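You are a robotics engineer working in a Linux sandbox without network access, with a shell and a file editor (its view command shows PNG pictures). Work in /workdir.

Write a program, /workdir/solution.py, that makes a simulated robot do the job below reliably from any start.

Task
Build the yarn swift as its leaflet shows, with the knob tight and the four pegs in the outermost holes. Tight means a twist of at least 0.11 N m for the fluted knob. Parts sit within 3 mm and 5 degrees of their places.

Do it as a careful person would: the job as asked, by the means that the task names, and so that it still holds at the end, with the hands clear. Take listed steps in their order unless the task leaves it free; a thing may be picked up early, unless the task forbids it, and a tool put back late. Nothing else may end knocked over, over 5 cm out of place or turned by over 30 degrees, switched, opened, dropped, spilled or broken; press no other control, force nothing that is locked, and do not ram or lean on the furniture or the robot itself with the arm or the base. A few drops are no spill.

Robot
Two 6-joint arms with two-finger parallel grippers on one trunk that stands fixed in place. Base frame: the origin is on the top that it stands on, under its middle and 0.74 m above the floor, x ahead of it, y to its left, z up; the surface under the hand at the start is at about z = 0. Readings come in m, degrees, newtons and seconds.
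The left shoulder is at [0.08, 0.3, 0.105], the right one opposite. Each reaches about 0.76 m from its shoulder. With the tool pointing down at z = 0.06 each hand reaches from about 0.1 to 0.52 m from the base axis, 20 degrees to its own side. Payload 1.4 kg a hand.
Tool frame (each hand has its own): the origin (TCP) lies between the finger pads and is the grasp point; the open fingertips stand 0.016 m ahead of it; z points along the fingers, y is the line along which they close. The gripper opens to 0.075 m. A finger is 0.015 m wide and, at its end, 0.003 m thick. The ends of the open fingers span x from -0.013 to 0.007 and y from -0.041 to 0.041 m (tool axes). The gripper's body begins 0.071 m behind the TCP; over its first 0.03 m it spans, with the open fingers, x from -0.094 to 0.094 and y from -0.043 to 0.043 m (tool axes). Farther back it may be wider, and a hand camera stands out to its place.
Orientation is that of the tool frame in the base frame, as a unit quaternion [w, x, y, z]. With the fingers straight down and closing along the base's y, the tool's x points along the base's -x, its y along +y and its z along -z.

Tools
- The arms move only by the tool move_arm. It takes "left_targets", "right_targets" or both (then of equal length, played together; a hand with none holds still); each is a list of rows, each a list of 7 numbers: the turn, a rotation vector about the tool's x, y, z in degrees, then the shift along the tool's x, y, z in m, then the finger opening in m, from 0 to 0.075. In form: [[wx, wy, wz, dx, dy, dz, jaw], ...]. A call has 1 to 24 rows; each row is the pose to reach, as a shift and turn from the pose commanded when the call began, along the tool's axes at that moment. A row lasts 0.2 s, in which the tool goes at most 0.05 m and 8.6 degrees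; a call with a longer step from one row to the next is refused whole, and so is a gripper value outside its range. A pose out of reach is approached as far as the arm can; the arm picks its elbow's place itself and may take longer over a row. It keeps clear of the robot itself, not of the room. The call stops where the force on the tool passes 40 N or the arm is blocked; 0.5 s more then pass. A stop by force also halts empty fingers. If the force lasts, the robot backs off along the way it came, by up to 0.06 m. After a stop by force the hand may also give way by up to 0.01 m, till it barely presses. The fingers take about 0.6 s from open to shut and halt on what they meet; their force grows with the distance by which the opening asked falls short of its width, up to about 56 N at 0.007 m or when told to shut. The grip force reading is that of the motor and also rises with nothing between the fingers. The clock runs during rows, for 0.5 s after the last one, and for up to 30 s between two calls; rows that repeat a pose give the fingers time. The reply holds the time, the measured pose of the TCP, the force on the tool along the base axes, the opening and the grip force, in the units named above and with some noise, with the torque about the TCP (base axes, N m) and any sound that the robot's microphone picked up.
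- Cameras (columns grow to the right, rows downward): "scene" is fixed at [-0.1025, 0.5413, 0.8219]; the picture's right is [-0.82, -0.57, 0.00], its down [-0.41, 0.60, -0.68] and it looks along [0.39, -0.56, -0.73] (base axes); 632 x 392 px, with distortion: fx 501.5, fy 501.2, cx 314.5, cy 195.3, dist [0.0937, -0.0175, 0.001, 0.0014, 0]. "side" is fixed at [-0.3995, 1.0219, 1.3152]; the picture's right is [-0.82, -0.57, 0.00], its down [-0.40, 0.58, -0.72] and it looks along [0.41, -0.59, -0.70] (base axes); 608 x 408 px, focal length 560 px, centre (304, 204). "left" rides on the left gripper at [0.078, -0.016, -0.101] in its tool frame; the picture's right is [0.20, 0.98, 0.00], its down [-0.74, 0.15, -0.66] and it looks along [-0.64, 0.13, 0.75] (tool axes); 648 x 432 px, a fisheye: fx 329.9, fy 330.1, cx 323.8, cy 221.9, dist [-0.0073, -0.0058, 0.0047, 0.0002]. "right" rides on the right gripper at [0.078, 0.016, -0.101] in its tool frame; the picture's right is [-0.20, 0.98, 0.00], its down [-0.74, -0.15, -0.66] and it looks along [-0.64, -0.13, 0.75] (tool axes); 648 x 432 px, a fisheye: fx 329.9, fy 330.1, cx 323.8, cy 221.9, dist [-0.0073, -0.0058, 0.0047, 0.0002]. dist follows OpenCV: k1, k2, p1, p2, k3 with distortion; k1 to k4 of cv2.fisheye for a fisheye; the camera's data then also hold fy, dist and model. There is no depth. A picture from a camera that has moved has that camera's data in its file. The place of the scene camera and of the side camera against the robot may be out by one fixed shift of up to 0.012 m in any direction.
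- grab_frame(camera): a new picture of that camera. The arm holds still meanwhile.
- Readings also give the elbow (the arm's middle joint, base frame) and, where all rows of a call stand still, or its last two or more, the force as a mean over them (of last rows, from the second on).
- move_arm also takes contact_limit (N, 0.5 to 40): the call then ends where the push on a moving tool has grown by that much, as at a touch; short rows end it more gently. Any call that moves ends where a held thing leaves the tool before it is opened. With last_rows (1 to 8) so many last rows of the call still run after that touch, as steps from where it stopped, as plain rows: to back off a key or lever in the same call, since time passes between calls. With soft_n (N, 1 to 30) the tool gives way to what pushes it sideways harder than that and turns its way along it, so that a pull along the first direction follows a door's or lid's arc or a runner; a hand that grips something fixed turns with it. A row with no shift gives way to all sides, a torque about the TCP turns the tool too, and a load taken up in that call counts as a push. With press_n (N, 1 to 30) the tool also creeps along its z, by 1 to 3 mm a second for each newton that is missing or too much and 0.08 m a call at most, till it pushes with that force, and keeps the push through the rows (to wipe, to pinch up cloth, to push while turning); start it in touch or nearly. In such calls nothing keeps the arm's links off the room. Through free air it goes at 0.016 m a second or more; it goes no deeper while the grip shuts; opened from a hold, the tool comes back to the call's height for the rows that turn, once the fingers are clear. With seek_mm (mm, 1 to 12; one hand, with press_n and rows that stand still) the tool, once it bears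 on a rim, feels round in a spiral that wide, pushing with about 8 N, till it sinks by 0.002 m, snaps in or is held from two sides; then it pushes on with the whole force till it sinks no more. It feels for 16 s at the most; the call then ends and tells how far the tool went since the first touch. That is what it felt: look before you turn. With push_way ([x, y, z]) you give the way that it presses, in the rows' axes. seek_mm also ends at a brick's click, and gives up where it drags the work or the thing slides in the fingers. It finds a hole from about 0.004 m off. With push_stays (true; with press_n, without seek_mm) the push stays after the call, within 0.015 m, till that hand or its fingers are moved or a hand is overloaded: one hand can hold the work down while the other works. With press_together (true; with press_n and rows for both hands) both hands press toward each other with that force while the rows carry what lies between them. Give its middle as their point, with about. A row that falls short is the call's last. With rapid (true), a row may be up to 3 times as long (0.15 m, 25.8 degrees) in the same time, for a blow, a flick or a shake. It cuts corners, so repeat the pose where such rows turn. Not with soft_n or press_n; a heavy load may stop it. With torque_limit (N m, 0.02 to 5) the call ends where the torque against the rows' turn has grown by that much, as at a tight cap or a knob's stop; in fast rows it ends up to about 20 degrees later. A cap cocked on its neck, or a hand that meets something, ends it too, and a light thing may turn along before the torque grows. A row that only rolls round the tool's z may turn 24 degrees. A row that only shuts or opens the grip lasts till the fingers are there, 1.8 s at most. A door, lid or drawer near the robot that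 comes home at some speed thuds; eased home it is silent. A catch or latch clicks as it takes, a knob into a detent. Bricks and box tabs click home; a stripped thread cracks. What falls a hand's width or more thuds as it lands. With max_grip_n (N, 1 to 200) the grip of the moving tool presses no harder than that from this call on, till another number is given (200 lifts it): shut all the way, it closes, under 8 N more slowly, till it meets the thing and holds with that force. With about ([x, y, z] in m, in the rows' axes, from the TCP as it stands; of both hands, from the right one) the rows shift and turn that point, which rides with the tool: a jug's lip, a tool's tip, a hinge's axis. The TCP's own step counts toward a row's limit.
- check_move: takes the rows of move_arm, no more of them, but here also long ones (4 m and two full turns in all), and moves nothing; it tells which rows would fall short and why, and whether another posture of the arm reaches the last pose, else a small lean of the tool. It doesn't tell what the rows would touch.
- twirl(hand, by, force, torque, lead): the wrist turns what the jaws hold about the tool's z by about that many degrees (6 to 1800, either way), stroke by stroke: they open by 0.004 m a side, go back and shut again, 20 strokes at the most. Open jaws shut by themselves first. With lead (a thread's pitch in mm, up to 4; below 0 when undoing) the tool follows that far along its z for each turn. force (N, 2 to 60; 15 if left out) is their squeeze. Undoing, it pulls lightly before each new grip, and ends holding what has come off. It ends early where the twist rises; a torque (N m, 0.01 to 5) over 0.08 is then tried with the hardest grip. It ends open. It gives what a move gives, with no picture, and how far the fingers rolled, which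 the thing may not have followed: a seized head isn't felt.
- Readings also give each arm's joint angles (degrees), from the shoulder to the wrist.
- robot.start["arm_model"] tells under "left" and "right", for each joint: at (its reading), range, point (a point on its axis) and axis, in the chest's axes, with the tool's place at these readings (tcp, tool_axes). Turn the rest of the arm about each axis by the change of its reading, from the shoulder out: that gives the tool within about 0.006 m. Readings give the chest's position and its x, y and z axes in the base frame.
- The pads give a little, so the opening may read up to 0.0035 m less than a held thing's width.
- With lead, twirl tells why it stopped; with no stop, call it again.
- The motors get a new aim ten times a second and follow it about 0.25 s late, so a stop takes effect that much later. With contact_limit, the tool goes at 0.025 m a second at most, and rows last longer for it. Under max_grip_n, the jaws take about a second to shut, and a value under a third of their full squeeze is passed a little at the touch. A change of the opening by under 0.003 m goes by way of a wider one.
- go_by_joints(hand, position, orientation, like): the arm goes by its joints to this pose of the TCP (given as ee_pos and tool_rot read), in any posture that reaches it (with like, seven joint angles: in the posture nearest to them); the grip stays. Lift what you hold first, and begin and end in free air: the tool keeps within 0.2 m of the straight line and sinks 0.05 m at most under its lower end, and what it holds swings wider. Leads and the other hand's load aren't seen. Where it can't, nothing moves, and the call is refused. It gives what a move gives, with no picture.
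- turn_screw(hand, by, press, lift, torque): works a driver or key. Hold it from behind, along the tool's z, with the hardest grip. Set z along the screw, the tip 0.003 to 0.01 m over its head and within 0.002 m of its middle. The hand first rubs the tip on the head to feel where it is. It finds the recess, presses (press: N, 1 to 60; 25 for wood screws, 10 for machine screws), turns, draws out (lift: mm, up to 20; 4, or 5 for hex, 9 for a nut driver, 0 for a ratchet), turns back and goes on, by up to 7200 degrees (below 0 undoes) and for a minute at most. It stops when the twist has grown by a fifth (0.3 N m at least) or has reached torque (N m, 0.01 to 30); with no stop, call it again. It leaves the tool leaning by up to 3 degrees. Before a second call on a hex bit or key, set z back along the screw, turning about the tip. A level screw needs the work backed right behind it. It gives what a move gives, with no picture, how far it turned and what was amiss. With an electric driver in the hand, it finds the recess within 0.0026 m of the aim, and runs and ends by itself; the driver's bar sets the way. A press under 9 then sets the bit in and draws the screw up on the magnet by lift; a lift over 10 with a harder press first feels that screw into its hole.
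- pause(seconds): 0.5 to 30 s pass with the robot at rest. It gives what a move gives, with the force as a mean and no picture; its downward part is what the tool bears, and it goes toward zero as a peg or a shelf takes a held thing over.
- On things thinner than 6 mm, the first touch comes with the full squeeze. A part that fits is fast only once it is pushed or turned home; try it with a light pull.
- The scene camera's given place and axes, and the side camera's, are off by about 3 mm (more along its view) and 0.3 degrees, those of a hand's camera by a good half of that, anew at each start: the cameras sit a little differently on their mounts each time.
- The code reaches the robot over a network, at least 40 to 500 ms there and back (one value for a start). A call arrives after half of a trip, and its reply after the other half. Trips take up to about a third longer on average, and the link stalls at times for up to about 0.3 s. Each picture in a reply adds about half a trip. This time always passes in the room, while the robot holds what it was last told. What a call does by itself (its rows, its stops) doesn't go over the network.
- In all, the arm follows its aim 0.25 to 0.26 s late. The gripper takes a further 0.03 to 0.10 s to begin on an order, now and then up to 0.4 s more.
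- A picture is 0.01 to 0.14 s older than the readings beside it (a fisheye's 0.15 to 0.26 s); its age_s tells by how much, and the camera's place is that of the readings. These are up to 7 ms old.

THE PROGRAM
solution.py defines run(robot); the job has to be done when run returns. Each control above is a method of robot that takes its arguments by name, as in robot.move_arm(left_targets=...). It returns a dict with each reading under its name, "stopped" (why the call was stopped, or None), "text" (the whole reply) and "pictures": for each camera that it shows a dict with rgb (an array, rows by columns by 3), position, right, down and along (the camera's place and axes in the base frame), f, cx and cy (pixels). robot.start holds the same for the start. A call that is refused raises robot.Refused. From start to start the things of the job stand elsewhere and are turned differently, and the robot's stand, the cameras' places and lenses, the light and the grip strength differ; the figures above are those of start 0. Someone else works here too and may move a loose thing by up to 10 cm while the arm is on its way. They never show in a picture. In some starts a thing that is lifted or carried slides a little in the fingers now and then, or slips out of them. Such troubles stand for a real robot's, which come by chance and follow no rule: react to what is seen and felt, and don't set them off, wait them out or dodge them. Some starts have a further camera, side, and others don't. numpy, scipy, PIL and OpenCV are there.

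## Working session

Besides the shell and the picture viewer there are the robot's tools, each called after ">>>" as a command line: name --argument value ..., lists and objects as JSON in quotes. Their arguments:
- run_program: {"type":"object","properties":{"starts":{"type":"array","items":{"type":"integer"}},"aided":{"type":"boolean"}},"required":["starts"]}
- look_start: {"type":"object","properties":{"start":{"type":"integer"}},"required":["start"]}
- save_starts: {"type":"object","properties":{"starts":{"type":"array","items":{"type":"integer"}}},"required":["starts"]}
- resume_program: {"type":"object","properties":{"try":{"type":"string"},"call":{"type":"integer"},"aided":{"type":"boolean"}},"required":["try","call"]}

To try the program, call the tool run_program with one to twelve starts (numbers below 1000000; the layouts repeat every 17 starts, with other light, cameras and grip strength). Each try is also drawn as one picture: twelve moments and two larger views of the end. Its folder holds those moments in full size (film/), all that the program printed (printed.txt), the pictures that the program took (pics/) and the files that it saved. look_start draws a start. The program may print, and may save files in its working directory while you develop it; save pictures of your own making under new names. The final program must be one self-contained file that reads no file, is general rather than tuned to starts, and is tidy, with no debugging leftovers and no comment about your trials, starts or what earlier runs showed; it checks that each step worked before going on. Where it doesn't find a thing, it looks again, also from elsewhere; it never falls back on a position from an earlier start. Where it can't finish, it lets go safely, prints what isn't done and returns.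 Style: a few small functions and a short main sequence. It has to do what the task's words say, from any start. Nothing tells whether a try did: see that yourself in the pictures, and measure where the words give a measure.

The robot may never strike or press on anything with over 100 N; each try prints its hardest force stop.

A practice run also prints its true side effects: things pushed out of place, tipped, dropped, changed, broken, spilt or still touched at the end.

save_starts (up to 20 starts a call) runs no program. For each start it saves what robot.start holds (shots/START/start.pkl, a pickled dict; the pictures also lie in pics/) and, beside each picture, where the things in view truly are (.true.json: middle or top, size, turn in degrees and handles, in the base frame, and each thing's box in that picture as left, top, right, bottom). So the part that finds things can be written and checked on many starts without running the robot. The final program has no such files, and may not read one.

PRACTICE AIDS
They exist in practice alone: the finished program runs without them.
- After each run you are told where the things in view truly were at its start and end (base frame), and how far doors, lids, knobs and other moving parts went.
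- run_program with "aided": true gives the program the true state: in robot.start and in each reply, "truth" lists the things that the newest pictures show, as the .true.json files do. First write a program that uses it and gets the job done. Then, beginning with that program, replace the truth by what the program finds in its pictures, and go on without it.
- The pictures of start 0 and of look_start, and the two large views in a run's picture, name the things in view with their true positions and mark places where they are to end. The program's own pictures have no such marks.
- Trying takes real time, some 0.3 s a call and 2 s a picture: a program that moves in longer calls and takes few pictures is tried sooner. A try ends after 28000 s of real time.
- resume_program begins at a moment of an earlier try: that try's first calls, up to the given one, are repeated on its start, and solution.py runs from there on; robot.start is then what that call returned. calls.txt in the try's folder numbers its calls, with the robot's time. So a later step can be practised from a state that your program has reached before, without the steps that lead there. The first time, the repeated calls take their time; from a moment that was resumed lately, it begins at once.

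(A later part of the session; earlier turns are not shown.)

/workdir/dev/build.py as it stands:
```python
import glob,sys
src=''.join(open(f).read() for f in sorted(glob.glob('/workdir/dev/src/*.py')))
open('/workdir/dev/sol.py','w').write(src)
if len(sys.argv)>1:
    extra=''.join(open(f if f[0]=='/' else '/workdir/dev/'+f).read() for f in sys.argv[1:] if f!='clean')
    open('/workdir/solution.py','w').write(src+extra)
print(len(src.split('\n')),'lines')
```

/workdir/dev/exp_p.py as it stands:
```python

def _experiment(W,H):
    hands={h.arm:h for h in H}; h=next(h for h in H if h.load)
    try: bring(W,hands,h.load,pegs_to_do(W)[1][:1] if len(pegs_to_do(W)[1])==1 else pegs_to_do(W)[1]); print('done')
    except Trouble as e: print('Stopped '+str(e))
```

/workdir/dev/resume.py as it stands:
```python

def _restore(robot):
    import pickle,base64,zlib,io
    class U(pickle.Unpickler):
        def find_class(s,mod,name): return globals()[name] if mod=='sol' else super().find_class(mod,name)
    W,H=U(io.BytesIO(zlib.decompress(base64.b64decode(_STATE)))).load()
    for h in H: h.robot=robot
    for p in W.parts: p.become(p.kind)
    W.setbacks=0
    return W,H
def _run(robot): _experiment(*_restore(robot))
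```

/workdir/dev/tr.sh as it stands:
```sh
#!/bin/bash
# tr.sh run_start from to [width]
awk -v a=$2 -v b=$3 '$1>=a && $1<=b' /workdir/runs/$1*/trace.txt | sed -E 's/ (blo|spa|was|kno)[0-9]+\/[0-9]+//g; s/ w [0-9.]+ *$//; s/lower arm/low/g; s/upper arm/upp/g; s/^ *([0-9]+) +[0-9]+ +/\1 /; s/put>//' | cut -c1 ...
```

```bash
cd /workdir/dev; ./tr.sh 038_start88 0 20 220; python build.py hook.py resume.py /workdir/runs/036_start97/state_413.py exp_p.py
```

```text
1 l slide_down 4 tcp [304.8 -8.6 110.5] lag [0.1 0.1 1.2 -1.3 0.1 0.3] miss [-0.5 -0.5 5.9]
2 LOOK slide_down foo98/40 upp99/119 low96/60 kno*97/46 peg100/15 peg100/32  inhand [5.8 0.3 21.7] off [-0.5 -1.0 2.7] knob err [2.0 -0.5 -0.9] tilt 0.2/1 foot err [0.7 -0.4 0.4] tilt 0.2/0
3 l slide_down 18 tcp [307.1 -8.1 106.2] lag [-0.1 0.3 -0.3 0.5 -0.0 0.5] miss [1.8 -0.3 1.3]
4 l slide_down 3 tcp [307.0 -8.2 106.2] lag [-0.1 0.4 -0.4 0.6 0.1 0.5] miss [1.7 -0.4 1.3]
5 LOOK slide_down foo100/40 upp99/116 low96/51 kno*100/46 peg100/13 peg100/27  inhand [5.9 0.3 21.8] off [2.2 -0.4 -1.7] knob err [2.1 -0.9 -1.4] tilt 0.5/0 foot err [0.1 -0.5 0.4] tilt 0.2/0
6 l  3 tcp [307.3 -7.8 106.0] lag [-0.0 -0.0 -0.1 0.0 0.1 0.2] miss [0.5 0.3 0.0]
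7 l set_jaw 3 tcp [307.4 -7.7 106.0] lag [-0.0 -0.0 -0.1 0.0 0.1 0.2] miss [-0.2 -0.0 -0.4]
8 l rise 5 tcp [307.0 -7.1 136.5] lag [0.0 0.1 -0.4 0.2 -0.0 0.0] miss [-0.6 0.6 -1.4]
9 LOOK check_seat foo100/40 upp99/118 low97/68 peg100/25 peg100/40 knob err [0.3 -0.4 -0.7] tilt 0.6/0 foot err [0.2 -0.5 0.4] tilt 0.2/0
9 !!! done
9 !!! retries 0 calls 9 sim 455 real 35
1982 lines
```

>>> resume_program --try "runs/036_start97" --call 413 --aided true

```text
start 97: the program ran to its end; ended at 901 s after 52 calls; force stops 0; side effects: none; picture: runs/039_start97/film.png
truly, at the start (base frame, m): swift foot middle [0.36, 0.008, 0.045], turned -95.0 degrees; thick spacer middle [0.157, -0.224, 0.011], turned -46.0 degrees; nylon washer middle [0.434, -0.135, 0.004], turned 9.0 degrees; lower swift arm middle [0.405, 0.302, 0.01], turned -20.0 degrees; upper swift arm middle [0.35, -0.375, 0.01], turned 58.0 degrees; swift peg middle [0.319, 0.155, 0.072], turned -95.0 degrees; swift peg middle [0.364, 0.151, 0.072], turned -95.0 degrees; swift peg middle [0.409, 0.147, 0.072], turned -95.0 degrees; swift peg middle [0.454, 0.143, 0.072], turned -95.0 degrees; fluted knob middle [0.139, -0.079, 0.013], turned -32.0 degrees; tulip bloom middle [0.4, 0.45, 0.02], turned -90.0 degrees; peg block middle [0.386, 0.149, 0.012], turned -95.0 degrees; tulip bloom middle [0.3, 0.45, 0.02], turned -90.0 degrees; tulip bloom middle [0.35, 0.525, 0.02], turned -90.0 degrees; tulip bloom middle [0.45, 0.525, 0.02], turned -90.0 degrees; tulip bloom middle [0.25, 0.525, 0.02], turned -90.0 degrees
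truly, at the end (base frame, m): swift foot middle [0.288, 0.03, 0.045], turned -152.0 degrees; thick spacer middle [0.287, 0.03, 0.037], turned -145.0 degrees; nylon washer middle [0.287, 0.03, 0.072], turned -106.0 degrees; lower swift arm middle [0.287, 0.03, 0.058], turned -72.0 degrees; upper swift arm middle [0.287, 0.03, 0.058], turned 18.0 degrees; swift peg middle [0.348, -0.16, 0.116], turned -103.0 degrees; swift peg middle [0.477, 0.094, 0.116], turned -117.0 degrees; swift peg middle [0.097, -0.033, 0.116], turned -177.0 degrees; swift peg middle [0.227, 0.221, 0.116], turned -87.0 degrees; fluted knob middle [0.288, 0.03, 0.09], turned -41.0 degrees; tulip bloom middle [0.25, 0.525, 0.02], turned -90.0 degrees; tulip bloom middle [0.3, 0.45, 0.02], turned -90.0 degrees; tulip bloom middle [0.35, 0.525, 0.02], turned -90.0 degrees; tulip bloom middle [0.4, 0.45, 0.02], turned -90.0 degrees; leaflet middle [0.641, -0.019, 0.133], turned -90.0 degrees; soil pad middle [0.245, 0.75, 0.026], turned -90.0 degrees
52 done
52 retries 0 calls 52 sim 900 real 110
```

```bash
cd /workdir/dev; ./tr.sh 039_start97 0 60 250 | grep -v settle | sed -E 's/ (peg|foo)[0-9]+\/[0-9]+//g' | grep LOOK | cut -c1-200
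```

```text
2 LOOK plug_in>align low99/95 upp99/55 peg*94/59  inhand [54.4 1.0 100.1] off [-3.3 1.5 28.7] peg err [1.2 2.1 -2.9] tilt 0.1/1 low err [-0.6 1.2 0.1] tilt 0.1/0 yaw -0.4
7 LOOK plug_in>align low99/94 upp99/55 peg*91/59  inhand [54.2 1.0 100.2] off [0.2 1.2 21.6] peg err [0.7 2.1 -3.1] tilt 0.4/1 low err [0.1 1.1 0.1] tilt 0.1/0 yaw -0.6
13 LOOK plug_in low97/93 upp96/55 peg*91/59  inhand [54.2 1.0 100.2] off [-0.7 -0.1 13.0] peg err [0.4 2.4 -3.1] tilt 0.4/1 low err [-0.1 2.2 -0.9] tilt 2.1/2 yaw -0.4
15 LOOK plug_in>align low99/97 upp97/55 peg*95/59  inhand [54.1 1.0 100.2] off [-1.3 0.1 31.3] peg err [0.6 1.9 -3.2] tilt 0.5/1 low err [-0.6 1.7 0.0] tilt 0.2/0 yaw -0.2
18 LOOK plug_in>align low99/93 upp97/55 peg*94/59  inhand [54.1 1.0 100.3] off [1.1 -0.4 21.5] peg err [0.4 2.2 -3.2] tilt 0.1/1 low err [-0.6 2.1 0.0] tilt 0.2/0 yaw -0.2
24 LOOK plug_in low95/92 upp97/55 peg*82/59  inhand [54.1 1.0 100.3] off [-0.1 -1.2 12.9] peg err [1.0 2.4 -3.3] tilt 0.5/2 low err [-0.5 2.3 -0.9] tilt 2.0/2 yaw 0.2
26 LOOK plug_in>align low99/96 upp99/55 peg*96/60  inhand [54.2 0.9 100.2] off [-0.0 -0.6 29.9] peg err [0.6 2.3 -3.5] tilt 0.3/2 low err [0.2 1.9 0.0] tilt 0.1/0 yaw 0.2
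34 LOOK plug_in>align low100/95 upp98/55 peg*96/60  inhand [54.3 1.0 100.2] off [1.2 1.9 20.9] peg err [0.8 1.4 -3.6] tilt 0.3/1 low err [0.3 1.8 0.0] tilt 0.1/0 yaw 0.2
38 LOOK plug_in low96/94 upp97/55 peg*88/56  inhand [54.2 0.9 100.2] off [1.0 0.9 12.0] peg err [0.9 1.1 -3.6] tilt 0.3/1 low err [0.3 2.0 0.1] tilt 1.5/1 yaw -0.4
40 LOOK plug_in>align low100/95 upp98/55 peg*96/60  inhand [54.1 0.9 100.3] off [1.1 1.3 31.8] peg err [1.1 1.9 -2.9] tilt 0.4/1 low err [0.1 1.8 0.1] tilt 0.1/0 yaw -0.5
43 LOOK plug_in>align low100/96 upp99/55 peg*91/60  inhand [54.1 0.9 100.3] off [2.7 1.5 21.5] peg err [0.5 2.0 -3.0] tilt 0.2/1 low err [-0.2 1.5 0.0] tilt 0.1/0 yaw -0.5
46 LOOK plug_in low99/86 upp97/55 peg*86/49  inhand [54.1 0.9 100.3] off [1.8 1.0 5.3] peg err [0.2 2.3 -3.7] tilt 0.4/2 low err [0.3 2.3 0.0] tilt 0.3/0 yaw 0.4
48 LOOK plug_in low93/82 upp97/55 peg*82/49  inhand [54.0 0.8 100.3] off [1.5 0.7 -2.1] peg err [0.4 2.0 -3.3] tilt 0.3/1 low err [0.4 2.1 0.0] tilt 0.6/0 yaw -0.5
52 LOOK check_seat low99/82 upp98/55 peg err [0.3 1.1 -0.6] tilt 0.6/0 low err [0.2 1.8 0.1] tilt 0.1/0 yaw -0.4
```

```bash
cd /workdir/dev; export OMP_NUM_THREADS=1 OPENBLAS_NUM_THREADS=1; python build.py; python lint.py; cp sol.py versions/v09.py; python build.py hook.py; ls /tmp/w*.pkl | wc -l; (timeout 550 python t_dry.py "range(0,9)" > /tmp/dry_a.txt 2>&1 &) ; timeout 560 python t_dry.py "range(9,17)" > /tmp/dry_b.txt 2>&1; sleep 5; cut -c1-260 /tmp/dry_a.txt /tmp/dry_b.txt
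```

```text
1982 lines
unused top run
1982 lines
18
0 R:spa | L:low | R:upp | R:was | R:kno stroke180 | R:peg | R:peg | L:peg | R:peg calls 135 t 20
Traceback (most recent call last):
  File "/workdir/dev/t_dry.py", line 52, in <module>
    print(s,dry(pickle.load(open(f'/tmp/w{s}.pkl','rb')),100*int(sys.argv[2])+s if len(sys.argv)>2 else None)[1],flush=True)
            ~~~^^^^^^^^^^^^^^^^^^^^^^^^^^^^^^^^^^^^^^^^^^^^^^^^^^^^^^^^^^^^^^^^^^^^^^^^^^^^^^^^^^^^^^^^^^^^^^
  File "/workdir/dev/t_dry.py", line 46, in dry
    for name in list(STEPS)[1:]: attempt(W,hands,STEPS[name])
                                 ~~~~~~~^^^^^^^^^^^^^^^^^^^^^
  File "/workdir/dev/sol.py", line 1942, in attempt
    return step(world, hands)
  File "/workdir/dev/sol.py", line 1963, in <lambda>
    "the upper arm": lambda world, hands: stack(world, hands, world.upper),
                                          ~~~~~^^^^^^^^^^^^^^^^^^^^^^^^^^^
  File "/workdir/dev/sol.py", line 1842, in stack
    pull_out(world, hands)
    ~~~~~~~~^^^^^^^^^^^^^^
  File "/workdir/dev/sol.py", line 1823, in pull_out
    if (end := choose_pull(world, part)) is not None:
               ~~~~~~~~~~~^^^^^^^^^^^^^
  File "/workdir/dev/sol.py", line 1290, in choose_pull
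    sliding = np.array([plan_drag(world, part, end)[0] for end in ends[tried]])
                        ~~~~~~~~~^^^^^^^^^^^^^^^^^^
  File "/workdir/dev/sol.py", line 1271, in plan_drag
    chance = 0.004 * min(world.setbacks, 2) * np.random.default_rng(world.setbacks).random(margins.shape)
                         ^^^^^^^^^^^^^^
AttributeError: 'World' object has no attribute 'setbacks'
9 L:spa | mv45 L:foo L:low | L:upp | L:was | L:kno stroke180 | L:peg | L:peg | L:peg | L:peg calls 138 t 21
10 R:spa | mv45 R:foo L:low | R:upp | R:was | R:kno stroke120 | L:peg | L:peg | L:peg | L:peg R:peg calls 155 t 46
11 R:spa | mv42 L:foo L:low | R:upp | R:was | R:kno stroke180 | L:peg | L:peg | L:peg | R:peg calls 143 t 39
12 R:spa | mv80 R:foo L:low | R:upp | R:was | R:kno stroke120 | L:peg | L:peg | L:peg | R:peg calls 144 t 44
13 R:spa | mv42 R:foo L:low R:low | R:upp | R:was | R:kno stroke180 | R:peg | R:peg | R:peg | R:peg calls 152 t 43
14 R:spa | R:low | R:upp | R:was | R:kno stroke180 | R:peg | R:peg | L:peg | R:peg calls 133 t 20
15 L:spa | L:low | R:upp | L:was | L:kno stroke180 | L:peg | L:peg | L:peg | L:peg calls 134 t 23
Traceback (most recent call last):
  File "/workdir/dev/t_dry.py", line 52, in <module>
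    print(s,dry(pickle.load(open(f'/tmp/w{s}.pkl','rb')),100*int(sys.argv[2])+s if len(sys.argv)>2 else None)[1],flush=True)
            ~~~^^^^^^^^^^^^^^^^^^^^^^^^^^^^^^^^^^^^^^^^^^^^^^^^^^^^^^^^^^^^^^^^^^^^^^^^^^^^^^^^^^^^^^^^^^^^^^
  File "/workdir/dev/t_dry.py", line 46, in dry
    for name in list(STEPS)[1:]: attempt(W,hands,STEPS[name])
                                 ~~~~~~~^^^^^^^^^^^^^^^^^^^^^
  File "/workdir/dev/sol.py", line 1942, in attempt
    return step(world, hands)
  File "/workdir/dev/sol.py", line 1961, in <lambda>
    "the spacer": lambda world, hands: stack(world, hands, world.spacer),
                                       ~~~~~^^^^^^^^^^^^^^^^^^^^^^^^^^^^
  File "/workdir/dev/sol.py", line 1842, in stack
    pull_out(world, hands)
    ~~~~~~~~^^^^^^^^^^^^^^
  File "/workdir/dev/sol.py", line 1823, in pull_out
    if (end := choose_pull(world, part)) is not None:
               ~~~~~~~~~~~^^^^^^^^^^^^^
  File "/workdir/dev/sol.py", line 1290, in choose_pull
    sliding = np.array([plan_drag(world, part, end)[0] for end in ends[tried]])
                        ~~~~~~~~~^^^^^^^^^^^^^^^^^^
  File "/workdir/dev/sol.py", line 1271, in plan_drag
    chance = 0.004 * min(world.setbacks, 2) * np.random.default_rng(world.setbacks).random(margins.shape)
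                         ^^^^^^^^^^^^^^
AttributeError: 'World' object has no attribute 'setbacks'
```

```bash
cd /workdir/dev; export OMP_NUM_THREADS=1 OPENBLAS_NUM_THREADS=1; sed -i '0,/^def dry(\(\w*\)\(.*\):$/s//def dry(\1\2:\n    \1.setbacks=0/' t_dry.py; grep -n -A2 'def dry' t_dry.py | head -5; (timeout 550 python t_dry.py "[1,2,3,4]" > /tmp/dry_a.txt 2>&1 &) ; timeout 560 python t_dry.py "[5,6,7,8,16]" > /tmp/dry_b.txt 2>&1; sleep 5; cut -c1-260 /tmp/dry_a.txt /tmp/dry_b.txt
```

```text
21:def dry(W,seed=None):
22-    W.setbacks=0
23-    R=Mock(W); hands={}
1 R:spa | mv80 R:kno R:foo R:low DRAG[39 -2 0 m9] R:was | R:upp | R:was | R:kno stroke180 | R:peg | R:peg | R:peg | R:peg calls 157 t 54
2 R:spa | mv87 R:foo L:low | R:upp | R:was | R:kno stroke180 | L:peg | L:peg | R:peg | R:peg calls 145 t 57
3 L:spa | mv15 R:foo L:low | R:upp | R:was | L:kno stroke120 | L:peg | L:peg | L:peg | L:peg R:peg calls 158 t 56
4 L:spa | L:low | L:upp | L:was | R:kno L:kno stroke180 | L:peg | L:peg | L:peg | L:peg calls 141 t 61
5 DRAG[31 -29 -2 m13] L:low R:spa | mv30 R:foo L:low L13 | R:upp | R:was | R:kno stroke180 | L:peg | R:peg | R:peg | L:peg calls 157 t 52
6 L:spa | mv94 L:foo L:low | L:upp | R:was | R:kno stroke120 | L:peg | L:peg | L:peg | L:peg R:peg calls 154 t 52
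7 R:spa | L:low | R:upp | R:was | R:kno stroke180 | L:peg | L:peg | L:peg | R:peg calls 135 t 48
8 R:spa | L:low | R:upp | R:was | R:kno stroke180 | L:peg | R:peg | L:peg | R:peg calls 135 t 26
16 DRAG[31 0 0 m16] R:upp DRAG[19 11 0 m15] R:was R:spa | mv117 R:foo L:low | R:upp | R:was | R:kno stroke180 | L:peg | R:peg | L:peg | R:peg calls 163 t 63
```

>>> run_program --starts '[107,105,109,111,112,113,117,104,106,110,114,118]' --aided true

```text
start 107: the program ran to its end; ended at 876 s after 483 calls; force stops 0; side effects: none; picture: runs/040_start107/film.png
truly, at the start (base frame, m): swift foot middle [0.261, -0.03, 0.045], turned -18.0 degrees; thick spacer middle [0.415, -0.093, 0.011], turned 52.0 degrees; nylon washer middle [0.483, -0.123, 0.004], turned 105.0 degrees; lower swift arm middle [0.139, 0.237, 0.01], turned 45.0 degrees; upper swift arm middle [0.488, -0.244, 0.01], turned 51.0 degrees; swift peg middle [0.138, 0.065, 0.072], turned -36.0 degrees; swift peg middle [0.165, 0.101, 0.072], turned -36.0 degrees; swift peg middle [0.192, 0.137, 0.072], turned -36.0 degrees; swift peg middle [0.218, 0.173, 0.072], turned -36.0 degrees; fluted knob middle [0.365, -0.225, 0.013], turned 35.0 degrees; leaflet middle [0.492, 0.157, 0.133], turned -38.0 degrees; peg block middle [0.178, 0.119, 0.012], turned -36.0 degrees; tulip bloom middle [0.0, 0.354, 0.02], turned -45.0 degrees; tulip bloom middle [-0.018, 0.442, 0.02], turned -45.0 degrees; tulip bloom middle [-0.071, 0.283, 0.02], turned -45.0 degrees; tulip bloom middle [-0.088, 0.371, 0.02], turned -45.0 degrees
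truly, at the end (base frame, m): swift foot middle [0.297, -0.081, 0.045], turned -33.0 degrees; thick spacer middle [0.297, -0.081, 0.037], turned 38.0 degrees; nylon washer middle [0.297, -0.081, 0.072], turned 121.0 degrees; lower swift arm middle [0.296, -0.081, 0.058], turned -16.0 degrees; upper swift arm middle [0.296, -0.081, 0.058], turned 75.0 degrees; swift peg middle [0.349, 0.111, 0.116], turned -60.0 degrees; swift peg middle [0.244, -0.274, 0.116], turned -63.0 degrees; swift peg middle [0.104, -0.028, 0.116], turned -31.0 degrees; swift peg middle [0.489, -0.135, 0.116], turned -90.0 degrees; fluted knob middle [0.297, -0.081, 0.09], turned 30.0 degrees; tulip bloom middle [-0.018, 0.442, 0.02], turned -45.0 degrees; tulip bloom middle [0.0, 0.354, 0.02], turned -45.0 degrees; tulip bloom middle [-0.088, 0.371, 0.02], turned -45.0 degrees; tulip bloom middle [-0.071, 0.283, 0.02], turned -45.0 degrees; leaflet middle [-0.05, 0.727, 0.133], turned -45.0 degrees; tulip bloom middle [-0.159, 0.301, 0.02], turned -45.0 degrees
482 The yarn swift is built.
483 retries 3 159:washer is not where it was. 161:Beginning the step anew, because no hand 197:washer does not sit in its place. calls 483 sim 876 real 1603

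start 105: the program ran to its end; ended at 981 s after 489 calls; force stops 0; side effects: none; picture: runs/040_start105/film.png
truly, at the start (base frame, m): swift foot middle [0.346, 0.014, 0.045], turned 105.0 degrees; thick spacer middle [0.164, -0.011, 0.011], turned 8.0 degrees; nylon washer middle [0.156, 0.152, 0.004], turned -91.0 degrees; lower swift arm middle [0.5, 0.386, 0.01], turned -167.0 degrees; upper swift arm middle [0.356, -0.223, 0.01], turned -2.0 degrees; swift peg middle [0.235, 0.161, 0.072], turned -76.0 degrees; swift peg middle [0.279, 0.172, 0.072], turned -76.0 degrees; swift peg middle [0.323, 0.183, 0.072], turned -76.0 degrees; swift peg middle [0.366, 0.193, 0.072], turned -76.0 degrees; fluted knob middle [0.497, 0.27, 0.013], turned -127.0 degrees; peg block middle [0.301, 0.177, 0.012], turned -76.0 degrees; tulip bloom middle [0.4, 0.55, 0.02], turned -90.0 degrees; tulip bloom middle [0.3, 0.55, 0.02], turned -90.0 degrees; leaflet middle [0.644, 0.08, 0.133], turned -90.0 degrees; tulip bloom middle [0.35, 0.625, 0.02], turned -90.0 degrees; tulip bloom middle [0.45, 0.625, 0.02], turned -90.0 degrees
truly, at the end (base frame, m): swift foot middle [0.346, -0.014, 0.045], turned 101.0 degrees; thick spacer middle [0.346, -0.015, 0.037], turned 5.0 degrees; nylon washer middle [0.346, -0.014, 0.072], turned -123.0 degrees; lower swift arm middle [0.346, -0.015, 0.058], turned 133.0 degrees; upper swift arm middle [0.346, -0.015, 0.058], turned 43.0 degrees; swift peg middle [0.493, 0.121, 0.116], turned -93.0 degrees; swift peg middle [0.482, -0.161, 0.116], turned -93.0 degrees; swift peg middle [0.21, 0.132, 0.116], turned -123.0 degrees; swift peg middle [0.199, -0.151, 0.116], turned -92.0 degrees; fluted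 knob middle [0.346, -0.014, 0.09], turned -139.0 degrees; tulip bloom middle [0.3, 0.55, 0.02], turned -90.0 degrees; tulip bloom middle [0.25, 0.625, 0.02], turned -90.0 degrees; tulip bloom middle [0.35, 0.625, 0.02], turned -90.0 degrees; tulip bloom middle [0.4, 0.55, 0.02], turned -90.0 degrees; tulip bloom middle [0.45, 0.625, 0.02], turned -90.0 degrees; peg block middle [0.3, 0.177, 0.012], turned -76.0 degrees
488 The yarn swift is built.
489 retries 0 calls 489 sim 981 real 1808

start 109: the program ran to its end; ended at 984 s after 494 calls; force stops 0; side effects: none; picture: runs/040_start109/film.png
truly, at the start (base frame, m): swift foot middle [0.265, -0.014, 0.045], turned -67.0 degrees; thick spacer middle [0.278, -0.169, 0.011], turned -12.0 degrees; nylon washer middle [0.362, -0.205, 0.004], turned 21.0 degrees; lower swift arm middle [0.408, 0.359, 0.01], turned 4.0 degrees; upper swift arm middle [0.459, -0.185, 0.01], turned -88.0 degrees; swift peg middle [0.255, 0.175, 0.072], turned -93.0 degrees; swift peg middle [0.3, 0.172, 0.072], turned -93.0 degrees; swift peg middle [0.345, 0.17, 0.072], turned -93.0 degrees; swift peg middle [0.39, 0.167, 0.072], turned -93.0 degrees; fluted knob middle [0.346, -0.355, 0.013], turned -147.0 degrees; peg block middle [0.323, 0.171, 0.012], turned -93.0 degrees; tulip bloom middle [0.4, 0.45, 0.02], turned -90.0 degrees; tulip bloom middle [0.3, 0.45, 0.02], turned -90.0 degrees; tulip bloom middle [0.35, 0.525, 0.02], turned -90.0 degrees; tulip bloom middle [0.45, 0.525, 0.02], turned -90.0 degrees; tulip bloom middle [0.25, 0.525, 0.02], turned -90.0 degrees
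truly, at the end (base frame, m): swift foot middle [0.268, -0.012, 0.045], turned -70.0 degrees; thick spacer middle [0.267, -0.012, 0.037], turned -17.0 degrees; lower swift arm middle [0.268, -0.013, 0.058], turned 35.0 degrees; upper swift arm middle [0.267, -0.012, 0.058], turned -56.0 degrees; swift peg middle [0.381, -0.177, 0.116], turned -146.0 degrees; swift peg middle [0.103, -0.126, 0.116], turned 169.0 degrees; swift peg middle [0.154, 0.153, 0.116], turned -130.0 degrees; swift peg middle [0.433, 0.101, 0.116], turned -101.0 degrees; fluted knob middle [0.268, -0.012, 0.09], turned -140.0 degrees; tulip bloom middle [0.25, 0.525, 0.02], turned -90.0 degrees; tulip bloom middle [0.3, 0.45, 0.02], turned -90.0 degrees; tulip bloom middle [0.35, 0.525, 0.02], turned -90.0 degrees; tulip bloom middle [0.4, 0.45, 0.02], turned -90.0 degrees; soil pad middle [0.245, 0.75, 0.026], turned -90.0 degrees; tulip bloom middle [0.45, 0.525, 0.02], turned -90.0 degrees; clay planter middle [0.37, 0.75, 0.023], turned -90.0 degrees
493 The yarn swift is built.
494 retries 0 calls 494 sim 984 real 1841

start 111: the program ran to its end; ended at 912 s after 470 calls; force stops 0; side effects: none; picture: runs/040_start111/film.png
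truly, at the start (base frame, m): swift foot middle [0.384, 0.199, 0.045], turned -97.0 degrees; thick spacer middle [0.165, 0.17, 0.011], turned -151.0 degrees; nylon washer middle [0.316, 0.022, 0.004], turned 84.0 degrees; lower swift arm middle [0.45, 0.531, 0.01], turned 12.0 degrees; upper swift arm middle [0.256, -0.139, 0.01], turned -18.0 degrees; swift peg middle [0.332, 0.372, 0.072], turned -99.0 degrees; swift peg middle [0.376, 0.365, 0.072], turned -99.0 degrees; swift peg middle [0.421, 0.358, 0.072], turned -99.0 degrees; swift peg middle [0.466, 0.351, 0.072], turned -118.0 degrees; fluted knob middle [0.222, 0.267, 0.013], turned -161.0 degrees; tulip bloom middle [0.3, 0.65, 0.02], turned -90.0 degrees; tulip bloom middle [0.25, 0.725, 0.02], turned -90.0 degrees; tulip bloom middle [0.35, 0.725, 0.02], turned -90.0 degrees; tulip bloom middle [0.4, 0.65, 0.02], turned -90.0 degrees; tulip bloom middle [0.45, 0.725, 0.02], turned -90.0 degrees; peg block middle [0.399, 0.361, 0.012], turned -99.0 degrees
truly, at the end (base frame, m): swift foot middle [0.333, 0.202, 0.045], turned -104.0 degrees; thick spacer middle [0.333, 0.203, 0.037], turned -157.0 degrees; nylon washer middle [0.333, 0.202, 0.072], turned 118.0 degrees; lower swift arm middle [0.333, 0.202, 0.058], turned -65.0 degrees; upper swift arm middle [0.333, 0.202, 0.058], turned 24.0 degrees; swift peg middle [0.248, 0.383, 0.116], turned -94.0 degrees; swift peg middle [0.15, 0.121, 0.116], turned -141.0 degrees; swift peg middle [0.515, 0.284, 0.116], turned -81.0 degrees; swift peg middle [0.417, 0.021, 0.116], turned -110.0 degrees; fluted knob middle [0.333, 0.202, 0.09], turned 173.0 degrees; tulip bloom middle [0.3, 0.65, 0.02], turned -90.0 degrees; tulip bloom middle [0.25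, 0.725, 0.02], turned -90.0 degrees; peg block middle [0.397, 0.362, 0.012], turned -99.0 degrees; tulip bloom middle [0.4, 0.65, 0.02], turned -90.0 degrees; tulip bloom middle [0.35, 0.725, 0.02], turned -90.0 degrees; tulip bloom middle [0.45, 0.725, 0.02], turned -90.0 degrees
469 The yarn swift is built.
470 retries 0 calls 470 sim 912 real 1663

start 112: the program ran to its end; ended at 971 s after 446 calls; force stops 0; side effects: none; picture: runs/040_start112/film.png
truly, at the start (base frame, m): swift foot middle [0.405, 0.001, 0.045], turned -12.0 degrees; thick spacer middle [0.324, -0.194, 0.011], turned -100.0 degrees; nylon washer middle [0.24, 0.002, 0.004], turned -131.0 degrees; lower swift arm middle [0.366, 0.294, 0.01], turned -8.0 degrees; upper swift arm middle [0.414, -0.366, 0.01], turned 0.0 degrees; swift peg middle [0.306, 0.154, 0.072], turned -90.0 degrees; swift peg middle [0.351, 0.153, 0.072], turned -90.0 degrees; swift peg middle [0.396, 0.153, 0.072], turned -90.0 degrees; swift peg middle [0.441, 0.153, 0.072], turned -90.0 degrees; fluted knob middle [0.403, -0.2, 0.013], turned 136.0 degrees; peg block middle [0.374, 0.153, 0.012], turned -90.0 degrees; tulip bloom middle [0.4, 0.45, 0.02], turned -90.0 degrees; tulip bloom middle [0.3, 0.45, 0.02], turned -90.0 degrees; tulip bloom middle [0.35, 0.525, 0.02], turned -90.0 degrees; tulip bloom middle [0.45, 0.525, 0.02], turned -90.0 degrees; tulip bloom middle [0.25, 0.525, 0.02], turned -90.0 degrees
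truly, at the end (base frame, m): swift foot middle [0.358, 0.035, 0.045], turned -78.0 degrees; thick spacer middle [0.358, 0.035, 0.037], turned -166.0 degrees; nylon washer middle [0.358, 0.035, 0.072], turned -115.0 degrees; lower swift arm middle [0.357, 0.035, 0.058], turned -47.0 degrees; upper swift arm middle [0.357, 0.035, 0.058], turned 44.0 degrees; swift peg middle [0.494, -0.111, 0.116], turned -108.0 degrees; swift peg middle [0.502, 0.174, 0.116], turned -61.0 degrees; swift peg middle [0.221, 0.181, 0.116], turned -91.0 degrees; swift peg middle [0.213, -0.104, 0.116], turned -91.0 degrees; fluted knob middle [0.358, 0.035, 0.09], turned 133.0 degrees; tulip bloom middle [0.25, 0.525, 0.02], turned -90.0 degrees; tulip bloom middle [0.3, 0.45, 0.02], turned -90.0 degrees; tulip bloom middle [0.35, 0.525, 0.02], turned -90.0 degrees; tulip bloom middle [0.4, 0.45, 0.02], turned -90.0 degrees; soil pad middle [0.245, 0.75, 0.026], turned -90.0 degrees; tulip bloom middle [0.45, 0.525, 0.02], turned -90.0 degrees
445 The yarn swift is built.
446 retries 0 calls 446 sim 970 real 1731

start 113: the program ran to its end; ended at 1007 s after 451 calls; force stops 0; side effects: none; picture: runs/040_start113/film.png
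truly, at the start (base frame, m): swift foot middle [0.227, 0.0, 0.045], turned 176.0 degrees; thick spacer middle [0.194, -0.211, 0.011], turned 31.0 degrees; nylon washer middle [0.206, -0.134, 0.004], turned 72.0 degrees; lower swift arm middle [0.417, 0.286, 0.01], turned 4.0 degrees; upper swift arm middle [0.414, -0.219, 0.01], turned -96.0 degrees; swift peg middle [0.319, 0.139, 0.072], turned -82.0 degrees; swift peg middle [0.363, 0.145, 0.072], turned -82.0 degrees; swift peg middle [0.408, 0.152, 0.072], turned -82.0 degrees; swift peg middle [0.452, 0.159, 0.072], turned -82.0 degrees; fluted knob middle [0.504, -0.158, 0.013], turned -52.0 degrees; tulip bloom middle [0.4, 0.45, 0.02], turned -90.0 degrees; peg block middle [0.386, 0.149, 0.012], turned -82.0 degrees; tulip bloom middle [0.3, 0.45, 0.02], turned -90.0 degrees; tulip bloom middle [0.35, 0.525, 0.02], turned -90.0 degrees; tulip bloom middle [0.45, 0.525, 0.02], turned -90.0 degrees; tulip bloom middle [0.25, 0.525, 0.02], turned -90.0 degrees
truly, at the end (base frame, m): swift foot middle [0.196, 0.034, 0.045], turned 175.0 degrees; thick spacer middle [0.195, 0.033, 0.037], turned 107.0 degrees; nylon washer middle [0.196, 0.033, 0.072], turned 65.0 degrees; lower swift arm middle [0.196, 0.034, 0.058], turned -34.0 degrees; upper swift arm middle [0.196, 0.034, 0.058], turned -123.0 degrees; swift peg middle [0.087, -0.134, 0.116], turned -78.0 degrees; swift peg middle [0.03, 0.145, 0.116], turned 177.0 degrees; swift peg middle [0.305, 0.201, 0.116], turned -78.0 degrees; swift peg middle [0.361, -0.078, 0.116], turned -80.0 degrees; fluted knob middle [0.196, 0.034, 0.09], turned -59.0 degrees; tulip bloom middle [0.25, 0.525, 0.02], turned -90.0 degrees; tulip bloom middle [0.3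, 0.45, 0.02], turned -90.0 degrees; tulip bloom middle [0.35, 0.525, 0.02], turned -90.0 degrees; tulip bloom middle [0.4, 0.45, 0.02], turned -90.0 degrees; soil pad middle [0.245, 0.75, 0.026], turned -90.0 degrees; tulip bloom middle [0.45, 0.525, 0.02], turned -90.0 degrees
450 The yarn swift is built.
451 retries 0 calls 451 sim 1007 real 1737

start 117: the program ran to its end; ended at 1117 s after 580 calls; force stops 0; side effects: none; picture: runs/040_start117/film.png
truly, at the start (base frame, m): swift foot middle [0.185, 0.145, 0.045], turned 7.0 degrees; thick spacer middle [0.126, -0.016, 0.011], turned -162.0 degrees; nylon washer middle [0.283, -0.002, 0.004], turned 9.0 degrees; lower swift arm middle [0.314, 0.492, 0.01], turned -5.0 degrees; upper swift arm middle [0.483, -0.152, 0.01], turned -177.0 degrees; swift peg middle [0.356, 0.253, 0.072], turned -65.0 degrees; swift peg middle [0.397, 0.273, 0.072], turned -65.0 degrees; swift peg middle [0.437, 0.292, 0.072], turned -65.0 degrees; swift peg middle [0.478, 0.311, 0.072], turned -65.0 degrees; fluted knob middle [0.405, 0.091, 0.013], turned -126.0 degrees; tulip bloom middle [0.3, 0.65, 0.02], turned -90.0 degrees; tulip bloom middle [0.25, 0.725, 0.02], turned -90.0 degrees; tulip bloom middle [0.4, 0.65, 0.02], turned -90.0 degrees; tulip bloom middle [0.35, 0.725, 0.02], turned -90.0 degrees; peg block middle [0.417, 0.282, 0.012], turned -65.0 degrees; tulip bloom middle [0.45, 0.725, 0.02], turned -90.0 degrees
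truly, at the end (base frame, m): swift foot middle [0.187, 0.146, 0.045], turned 3.0 degrees; thick spacer middle [0.187, 0.146, 0.037], turned -165.0 degrees; nylon washer middle [0.187, 0.146, 0.072], turned 9.0 degrees; lower swift arm middle [0.187, 0.146, 0.058], turned 2.0 degrees; upper swift arm middle [0.187, 0.146, 0.058], turned -89.0 degrees; swift peg middle [0.181, 0.346, 0.116], turned -42.0 degrees; swift peg middle [0.192, -0.054, 0.116], turned -174.0 degrees; swift peg middle [-0.013, 0.14, 0.116], turned -162.0 degrees; swift peg middle [0.387, 0.152, 0.116], turned -73.0 degrees; fluted knob middle [0.187, 0.146, 0.09], turned -138.0 degrees; tulip bloom middle [0.3, 0.65, 0.02], turned -90.0 degrees; tulip bloom middle [0.25, 0.725, 0.02], turned -90.0 degrees; tulip bloom middle [0.4, 0.65, 0.02], turned -90.0 degrees; tulip bloom middle [0.35, 0.725, 0.02], turned -90.0 degrees; peg block middle [0.417, 0.282, 0.012], turned -65.0 degrees; tulip bloom middle [0.45, 0.725, 0.02], turned -90.0 degrees
579 The yarn swift is built.
580 retries 2 406:peg does not find its hole. 472:peg does not find its hole. calls 580 sim 1117 real 1912

start 104: the program ran to its end; ended at 754 s after 169 calls; force stops 0; side effects: none; picture: runs/040_start104/film.png
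truly, at the start (base frame, m): swift foot middle [0.408, -0.046, 0.045], turned -117.0 degrees; thick spacer middle [0.399, -0.2, 0.011], turned -107.0 degrees; nylon washer middle [0.325, -0.215, 0.004], turned 68.0 degrees; lower swift arm middle [0.364, 0.295, 0.01], turned -3.0 degrees; upper swift arm middle [0.375, -0.319, 0.01], turned 173.0 degrees; swift peg middle [0.247, 0.167, 0.072], turned -104.0 degrees; swift peg middle [0.291, 0.156, 0.072], turned -104.0 degrees; swift peg middle [0.334, 0.145, 0.072], turned -104.0 degrees; swift peg middle [0.378, 0.134, 0.072], turned -104.0 degrees; fluted knob middle [0.26, 0.022, 0.013], turned 84.0 degrees; tulip bloom middle [0.4, 0.45, 0.02], turned -90.0 degrees; peg block middle [0.313, 0.151, 0.012], turned -104.0 degrees; tulip bloom middle [0.3, 0.45, 0.02], turned -90.0 degrees; tulip bloom middle [0.35, 0.525, 0.02], turned -90.0 degrees; tulip bloom middle [0.45, 0.525, 0.02], turned -90.0 degrees; tulip bloom middle [0.25, 0.525, 0.02], turned -90.0 degrees
truly, at the end (base frame, m): swift foot middle [0.332, -0.095, 0.045], turned -118.0 degrees; thick spacer middle [0.331, -0.095, 0.037], turned -108.0 degrees; nylon washer middle [0.325, -0.215, 0.004], turned 68.0 degrees; lower swift arm middle [0.332, -0.096, 0.061], turned -28.0 degrees; upper swift arm middle [0.375, -0.208, 0.049], turned -161.0 degrees; swift peg middle [0.247, 0.167, 0.072], turned -104.0 degrees; swift peg middle [0.291, 0.156, 0.072], turned -104.0 degrees; swift peg middle [0.334, 0.145, 0.072], turned -104.0 degrees; swift peg middle [0.378, 0.134, 0.072], turned -104.0 degrees; fluted knob middle [0.26, 0.022, 0.013], turned 84.0 degrees; tulip bloom middle [0.25, 0.525, 0.02], turned -90.0 degrees; tulip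 bloom middle [0.3, 0.45, 0.02], turned -90.0 degrees; tulip bloom middle [0.35, 0.525, 0.02], turned -90.0 degrees; tulip bloom middle [0.4, 0.45, 0.02], turned -90.0 degrees; soil pad middle [0.245, 0.75, 0.026], turned -90.0 degrees; tulip bloom middle [0.45, 0.525, 0.02], turned -90.0 degrees
168 Stopped, because the upper arm is not to be found. Not done: the upper arm, the washer, the knob, the pegs.
169 retries 1 131:right arm was stopped (stopped in row 17 calls 169 sim 754 real 1436

start 106: the program ran to its end; ended at 1046 s after 541 calls; force stops 0; side effects: none; picture: runs/040_start106/film.png
truly, at the start (base frame, m): swift foot middle [0.297, 0.186, 0.045], turned -17.0 degrees; thick spacer middle [0.194, 0.029, 0.011], turned 165.0 degrees; nylon washer middle [0.329, 0.05, 0.004], turned -93.0 degrees; lower swift arm middle [0.484, 0.338, 0.01], turned 94.0 degrees; upper swift arm middle [0.28, -0.103, 0.01], turned 4.0 degrees; swift peg middle [0.266, 0.394, 0.072], turned -95.0 degrees; swift peg middle [0.311, 0.39, 0.072], turned -95.0 degrees; swift peg middle [0.356, 0.386, 0.072], turned -95.0 degrees; swift peg middle [0.401, 0.382, 0.072], turned -95.0 degrees; fluted knob middle [0.431, -0.207, 0.013], turned 115.0 degrees; tulip bloom middle [0.3, 0.65, 0.02], turned -90.0 degrees; tulip bloom middle [0.25, 0.725, 0.02], turned -90.0 degrees; tulip bloom middle [0.35, 0.725, 0.02], turned -90.0 degrees; tulip bloom middle [0.4, 0.65, 0.02], turned -90.0 degrees; tulip bloom middle [0.45, 0.725, 0.02], turned -90.0 degrees; peg block middle [0.333, 0.388, 0.012], turned -95.0 degrees
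truly, at the end (base frame, m): swift foot middle [0.297, 0.187, 0.045], turned -17.0 degrees; thick spacer middle [0.297, 0.187, 0.037], turned 164.0 degrees; nylon washer middle [0.297, 0.187, 0.072], turned -123.0 degrees; lower swift arm middle [0.297, 0.187, 0.058], turned 28.0 degrees; upper swift arm middle [0.297, 0.187, 0.058], turned -61.0 degrees; swift peg middle [0.121, 0.092, 0.116], turned 149.0 degrees; swift peg middle [0.393, 0.011, 0.116], turned -90.0 degrees; swift peg middle [0.202, 0.362, 0.116], turned -84.0 degrees; swift peg middle [0.474, 0.281, 0.116], turned -87.0 degrees; fluted knob middle [0.297, 0.187, 0.09], turned 131.0 degrees; peg block middle [0.333, 0.388, 0.012], turned -95.0 degrees; tulip bloom middle [0.3, 0.65, 0.02], turned -90.0 degrees; tulip bloom middle [0.4, 0.65, 0.02], turned -90.0 degrees; tulip bloom middle [0.35, 0.725, 0.02], turned -90.0 degrees; tulip bloom middle [0.45, 0.725, 0.02], turned -90.0 degrees
540 The yarn swift is built.
541 retries 2 116:lower arm does not go down. 151:left arm was stopped (stopped in row 6 ( calls 541 sim 1046 real 1931

start 110: the program ran to its end; ended at 754 s after 416 calls; force stops 0; side effects: none; picture: runs/040_start110/film.png
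truly, at the start (base frame, m): swift foot middle [0.324, -0.116, 0.045], turned 5.0 degrees; thick spacer middle [0.192, -0.181, 0.011], turned -3.0 degrees; nylon washer middle [0.113, -0.172, 0.004], turned 112.0 degrees; lower swift arm middle [0.333, 0.189, 0.01], turned 8.0 degrees; upper swift arm middle [0.391, -0.39, 0.01], turned 4.0 degrees; swift peg middle [0.281, 0.06, 0.072], turned -98.0 degrees; swift peg middle [0.326, 0.054, 0.072], turned -98.0 degrees; swift peg middle [0.37, 0.048, 0.072], turned -98.0 degrees; swift peg middle [0.415, 0.041, 0.072], turned -98.0 degrees; fluted knob middle [0.312, -0.283, 0.013], turned -67.0 degrees; tulip bloom middle [0.4, 0.35, 0.02], turned -90.0 degrees; tulip bloom middle [0.3, 0.35, 0.02], turned -90.0 degrees; tulip bloom middle [0.35, 0.425, 0.02], turned -90.0 degrees; tulip bloom middle [0.45, 0.425, 0.02], turned -90.0 degrees; tulip bloom middle [0.25, 0.425, 0.02], turned -90.0 degrees; leaflet middle [0.595, -0.122, 0.133], turned -90.0 degrees
truly, at the end (base frame, m): swift foot middle [0.324, -0.116, 0.045], turned 5.0 degrees; thick spacer middle [0.324, -0.115, 0.037], turned 11.0 degrees; nylon washer middle [0.324, -0.116, 0.072], turned 110.0 degrees; lower swift arm middle [0.324, -0.116, 0.058], turned -46.0 degrees; upper swift arm middle [0.324, -0.115, 0.058], turned 44.0 degrees; swift peg middle [0.468, 0.024, 0.116], turned -93.0 degrees; swift peg middle [0.18, -0.254, 0.116], turned -74.0 degrees; swift peg middle [0.462, -0.26, 0.116], turned -107.0 degrees; swift peg middle [0.186, 0.029, 0.116], turned -91.0 degrees; fluted knob middle [0.324, -0.116, 0.09], turned -61.0 degrees; tulip bloom middle [0.25, 0.425, 0.02], turned -90.0 degrees; soil pad middle [0.245,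 0.65, 0.026], turned -90.0 degrees; tulip bloom middle [0.35, 0.425, 0.02], turned -90.0 degrees; tulip bloom middle [0.3, 0.35, 0.02], turned -90.0 degrees; clay planter middle [0.37, 0.65, 0.023], turned -90.0 degrees; tulip bloom middle [0.4, 0.35, 0.02], turned -90.0 degrees
415 The yarn swift is built.
416 retries 0 calls 416 sim 754 real 1341

start 114: the program ran to its end; ended at 1053 s after 497 calls; force stops 0; side effects: none; picture: runs/040_start114/film.png
truly, at the start (base frame, m): swift foot middle [0.36, 0.008, 0.045], turned -95.0 degrees; thick spacer middle [0.157, -0.224, 0.011], turned -46.0 degrees; nylon washer middle [0.434, -0.135, 0.004], turned 9.0 degrees; lower swift arm middle [0.405, 0.302, 0.01], turned -20.0 degrees; upper swift arm middle [0.35, -0.375, 0.01], turned 58.0 degrees; swift peg middle [0.319, 0.155, 0.072], turned -95.0 degrees; swift peg middle [0.364, 0.151, 0.072], turned -95.0 degrees; swift peg middle [0.409, 0.147, 0.072], turned -95.0 degrees; swift peg middle [0.454, 0.143, 0.072], turned -95.0 degrees; fluted knob middle [0.139, -0.079, 0.013], turned -32.0 degrees; tulip bloom middle [0.4, 0.45, 0.02], turned -90.0 degrees; peg block middle [0.386, 0.149, 0.012], turned -95.0 degrees; tulip bloom middle [0.3, 0.45, 0.02], turned -90.0 degrees; tulip bloom middle [0.35, 0.525, 0.02], turned -90.0 degrees; tulip bloom middle [0.45, 0.525, 0.02], turned -90.0 degrees; tulip bloom middle [0.25, 0.525, 0.02], turned -90.0 degrees
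truly, at the end (base frame, m): swift foot middle [0.278, 0.039, 0.045], turned -49.0 degrees; thick spacer middle [0.278, 0.039, 0.037], turned -57.0 degrees; nylon washer middle [0.278, 0.039, 0.072], turned 12.0 degrees; lower swift arm middle [0.279, 0.039, 0.058], turned -73.0 degrees; upper swift arm middle [0.279, 0.038, 0.058], turned 18.0 degrees; swift peg middle [0.338, -0.152, 0.116], turned -118.0 degrees; swift peg middle [0.469, 0.099, 0.116], turned -117.0 degrees; swift peg middle [0.219, 0.23, 0.116], turned -88.0 degrees; swift peg middle [0.088, -0.022, 0.116], turned -146.0 degrees; fluted knob middle [0.278, 0.039, 0.09], turned -46.0 degrees; tulip bloom middle [0.25, 0.525, 0.02], turned -90.0 degrees; tulip bloom middle [0.3, 0.45, 0.02], turned -90.0 degrees; tulip bloom middle [0.35, 0.525, 0.02], turned -90.0 degrees; tulip bloom middle [0.4, 0.45, 0.02], turned -90.0 degrees; soil pad middle [0.245, 0.75, 0.026], turned -90.0 degrees; tulip bloom middle [0.45, 0.525, 0.02], turned -90.0 degrees
495 The yarn swift is built.
497 retries 1 93:left arm was stopped (stopped in row 1 ( calls 497 sim 1053 real 1870

start 118: the program ran to its end; ended at 888 s after 439 calls; force stops 0; side effects: none; picture: runs/040_start118/film.png
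truly, at the start (base frame, m): swift foot middle [0.291, -0.123, 0.045], turned -119.0 degrees; thick spacer middle [0.345, -0.508, 0.011], turned -61.0 degrees; nylon washer middle [0.121, -0.2, 0.004], turned 161.0 degrees; lower swift arm middle [0.377, 0.182, 0.01], turned 178.0 degrees; upper swift arm middle [0.32, -0.395, 0.01], turned -1.0 degrees; swift peg middle [0.186, 0.082, 0.072], turned -101.0 degrees; swift peg middle [0.231, 0.074, 0.072], turned -101.0 degrees; swift peg middle [0.275, 0.065, 0.072], turned -101.0 degrees; swift peg middle [0.319, 0.057, 0.072], turned -101.0 degrees; fluted knob middle [0.245, -0.279, 0.013], turned -6.0 degrees; tulip bloom middle [0.3, 0.35, 0.02], turned -90.0 degrees; tulip bloom middle [0.35, 0.425, 0.02], turned -90.0 degrees; leaflet middle [0.516, -0.116, 0.133], turned -90.0 degrees; tulip bloom middle [0.25, 0.425, 0.02], turned -90.0 degrees; tulip bloom middle [0.2, 0.35, 0.02], turned -90.0 degrees; peg block middle [0.253, 0.07, 0.012], turned -101.0 degrees
truly, at the end (base frame, m): swift foot middle [0.197, -0.053, 0.045], turned -110.0 degrees; thick spacer middle [0.197, -0.053, 0.037], turned -39.0 degrees; nylon washer middle [0.197, -0.052, 0.072], turned -148.0 degrees; lower swift arm middle [0.198, -0.053, 0.058], turned 121.0 degrees; upper swift arm middle [0.197, -0.053, 0.058], turned 31.0 degrees; swift peg middle [0.095, 0.119, 0.116], turned -134.0 degrees; swift peg middle [0.025, -0.155, 0.116], turned -76.0 degrees; swift peg middle [0.369, 0.049, 0.116], turned -106.0 degrees; swift peg middle [0.3, -0.225, 0.116], turned -81.0 degrees; fluted knob middle [0.197, -0.053, 0.09], turned -5.0 degrees; tulip bloom middle [0.15, 0.425, 0.02], turned -90.0 degrees; tulip bloom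 middle [0.25, 0.425, 0.02], turned -90.0 degrees; tulip bloom middle [0.2, 0.35, 0.02], turned -90.0 degrees; soil pad middle [0.145, 0.65, 0.026], turned -90.0 degrees; clay planter middle [0.27, 0.65, 0.023], turned -90.0 degrees; tulip bloom middle [0.35, 0.425, 0.02], turned -90.0 degrees
438 The yarn swift is built.
439 retries 0 calls 439 sim 888 real 1618
```

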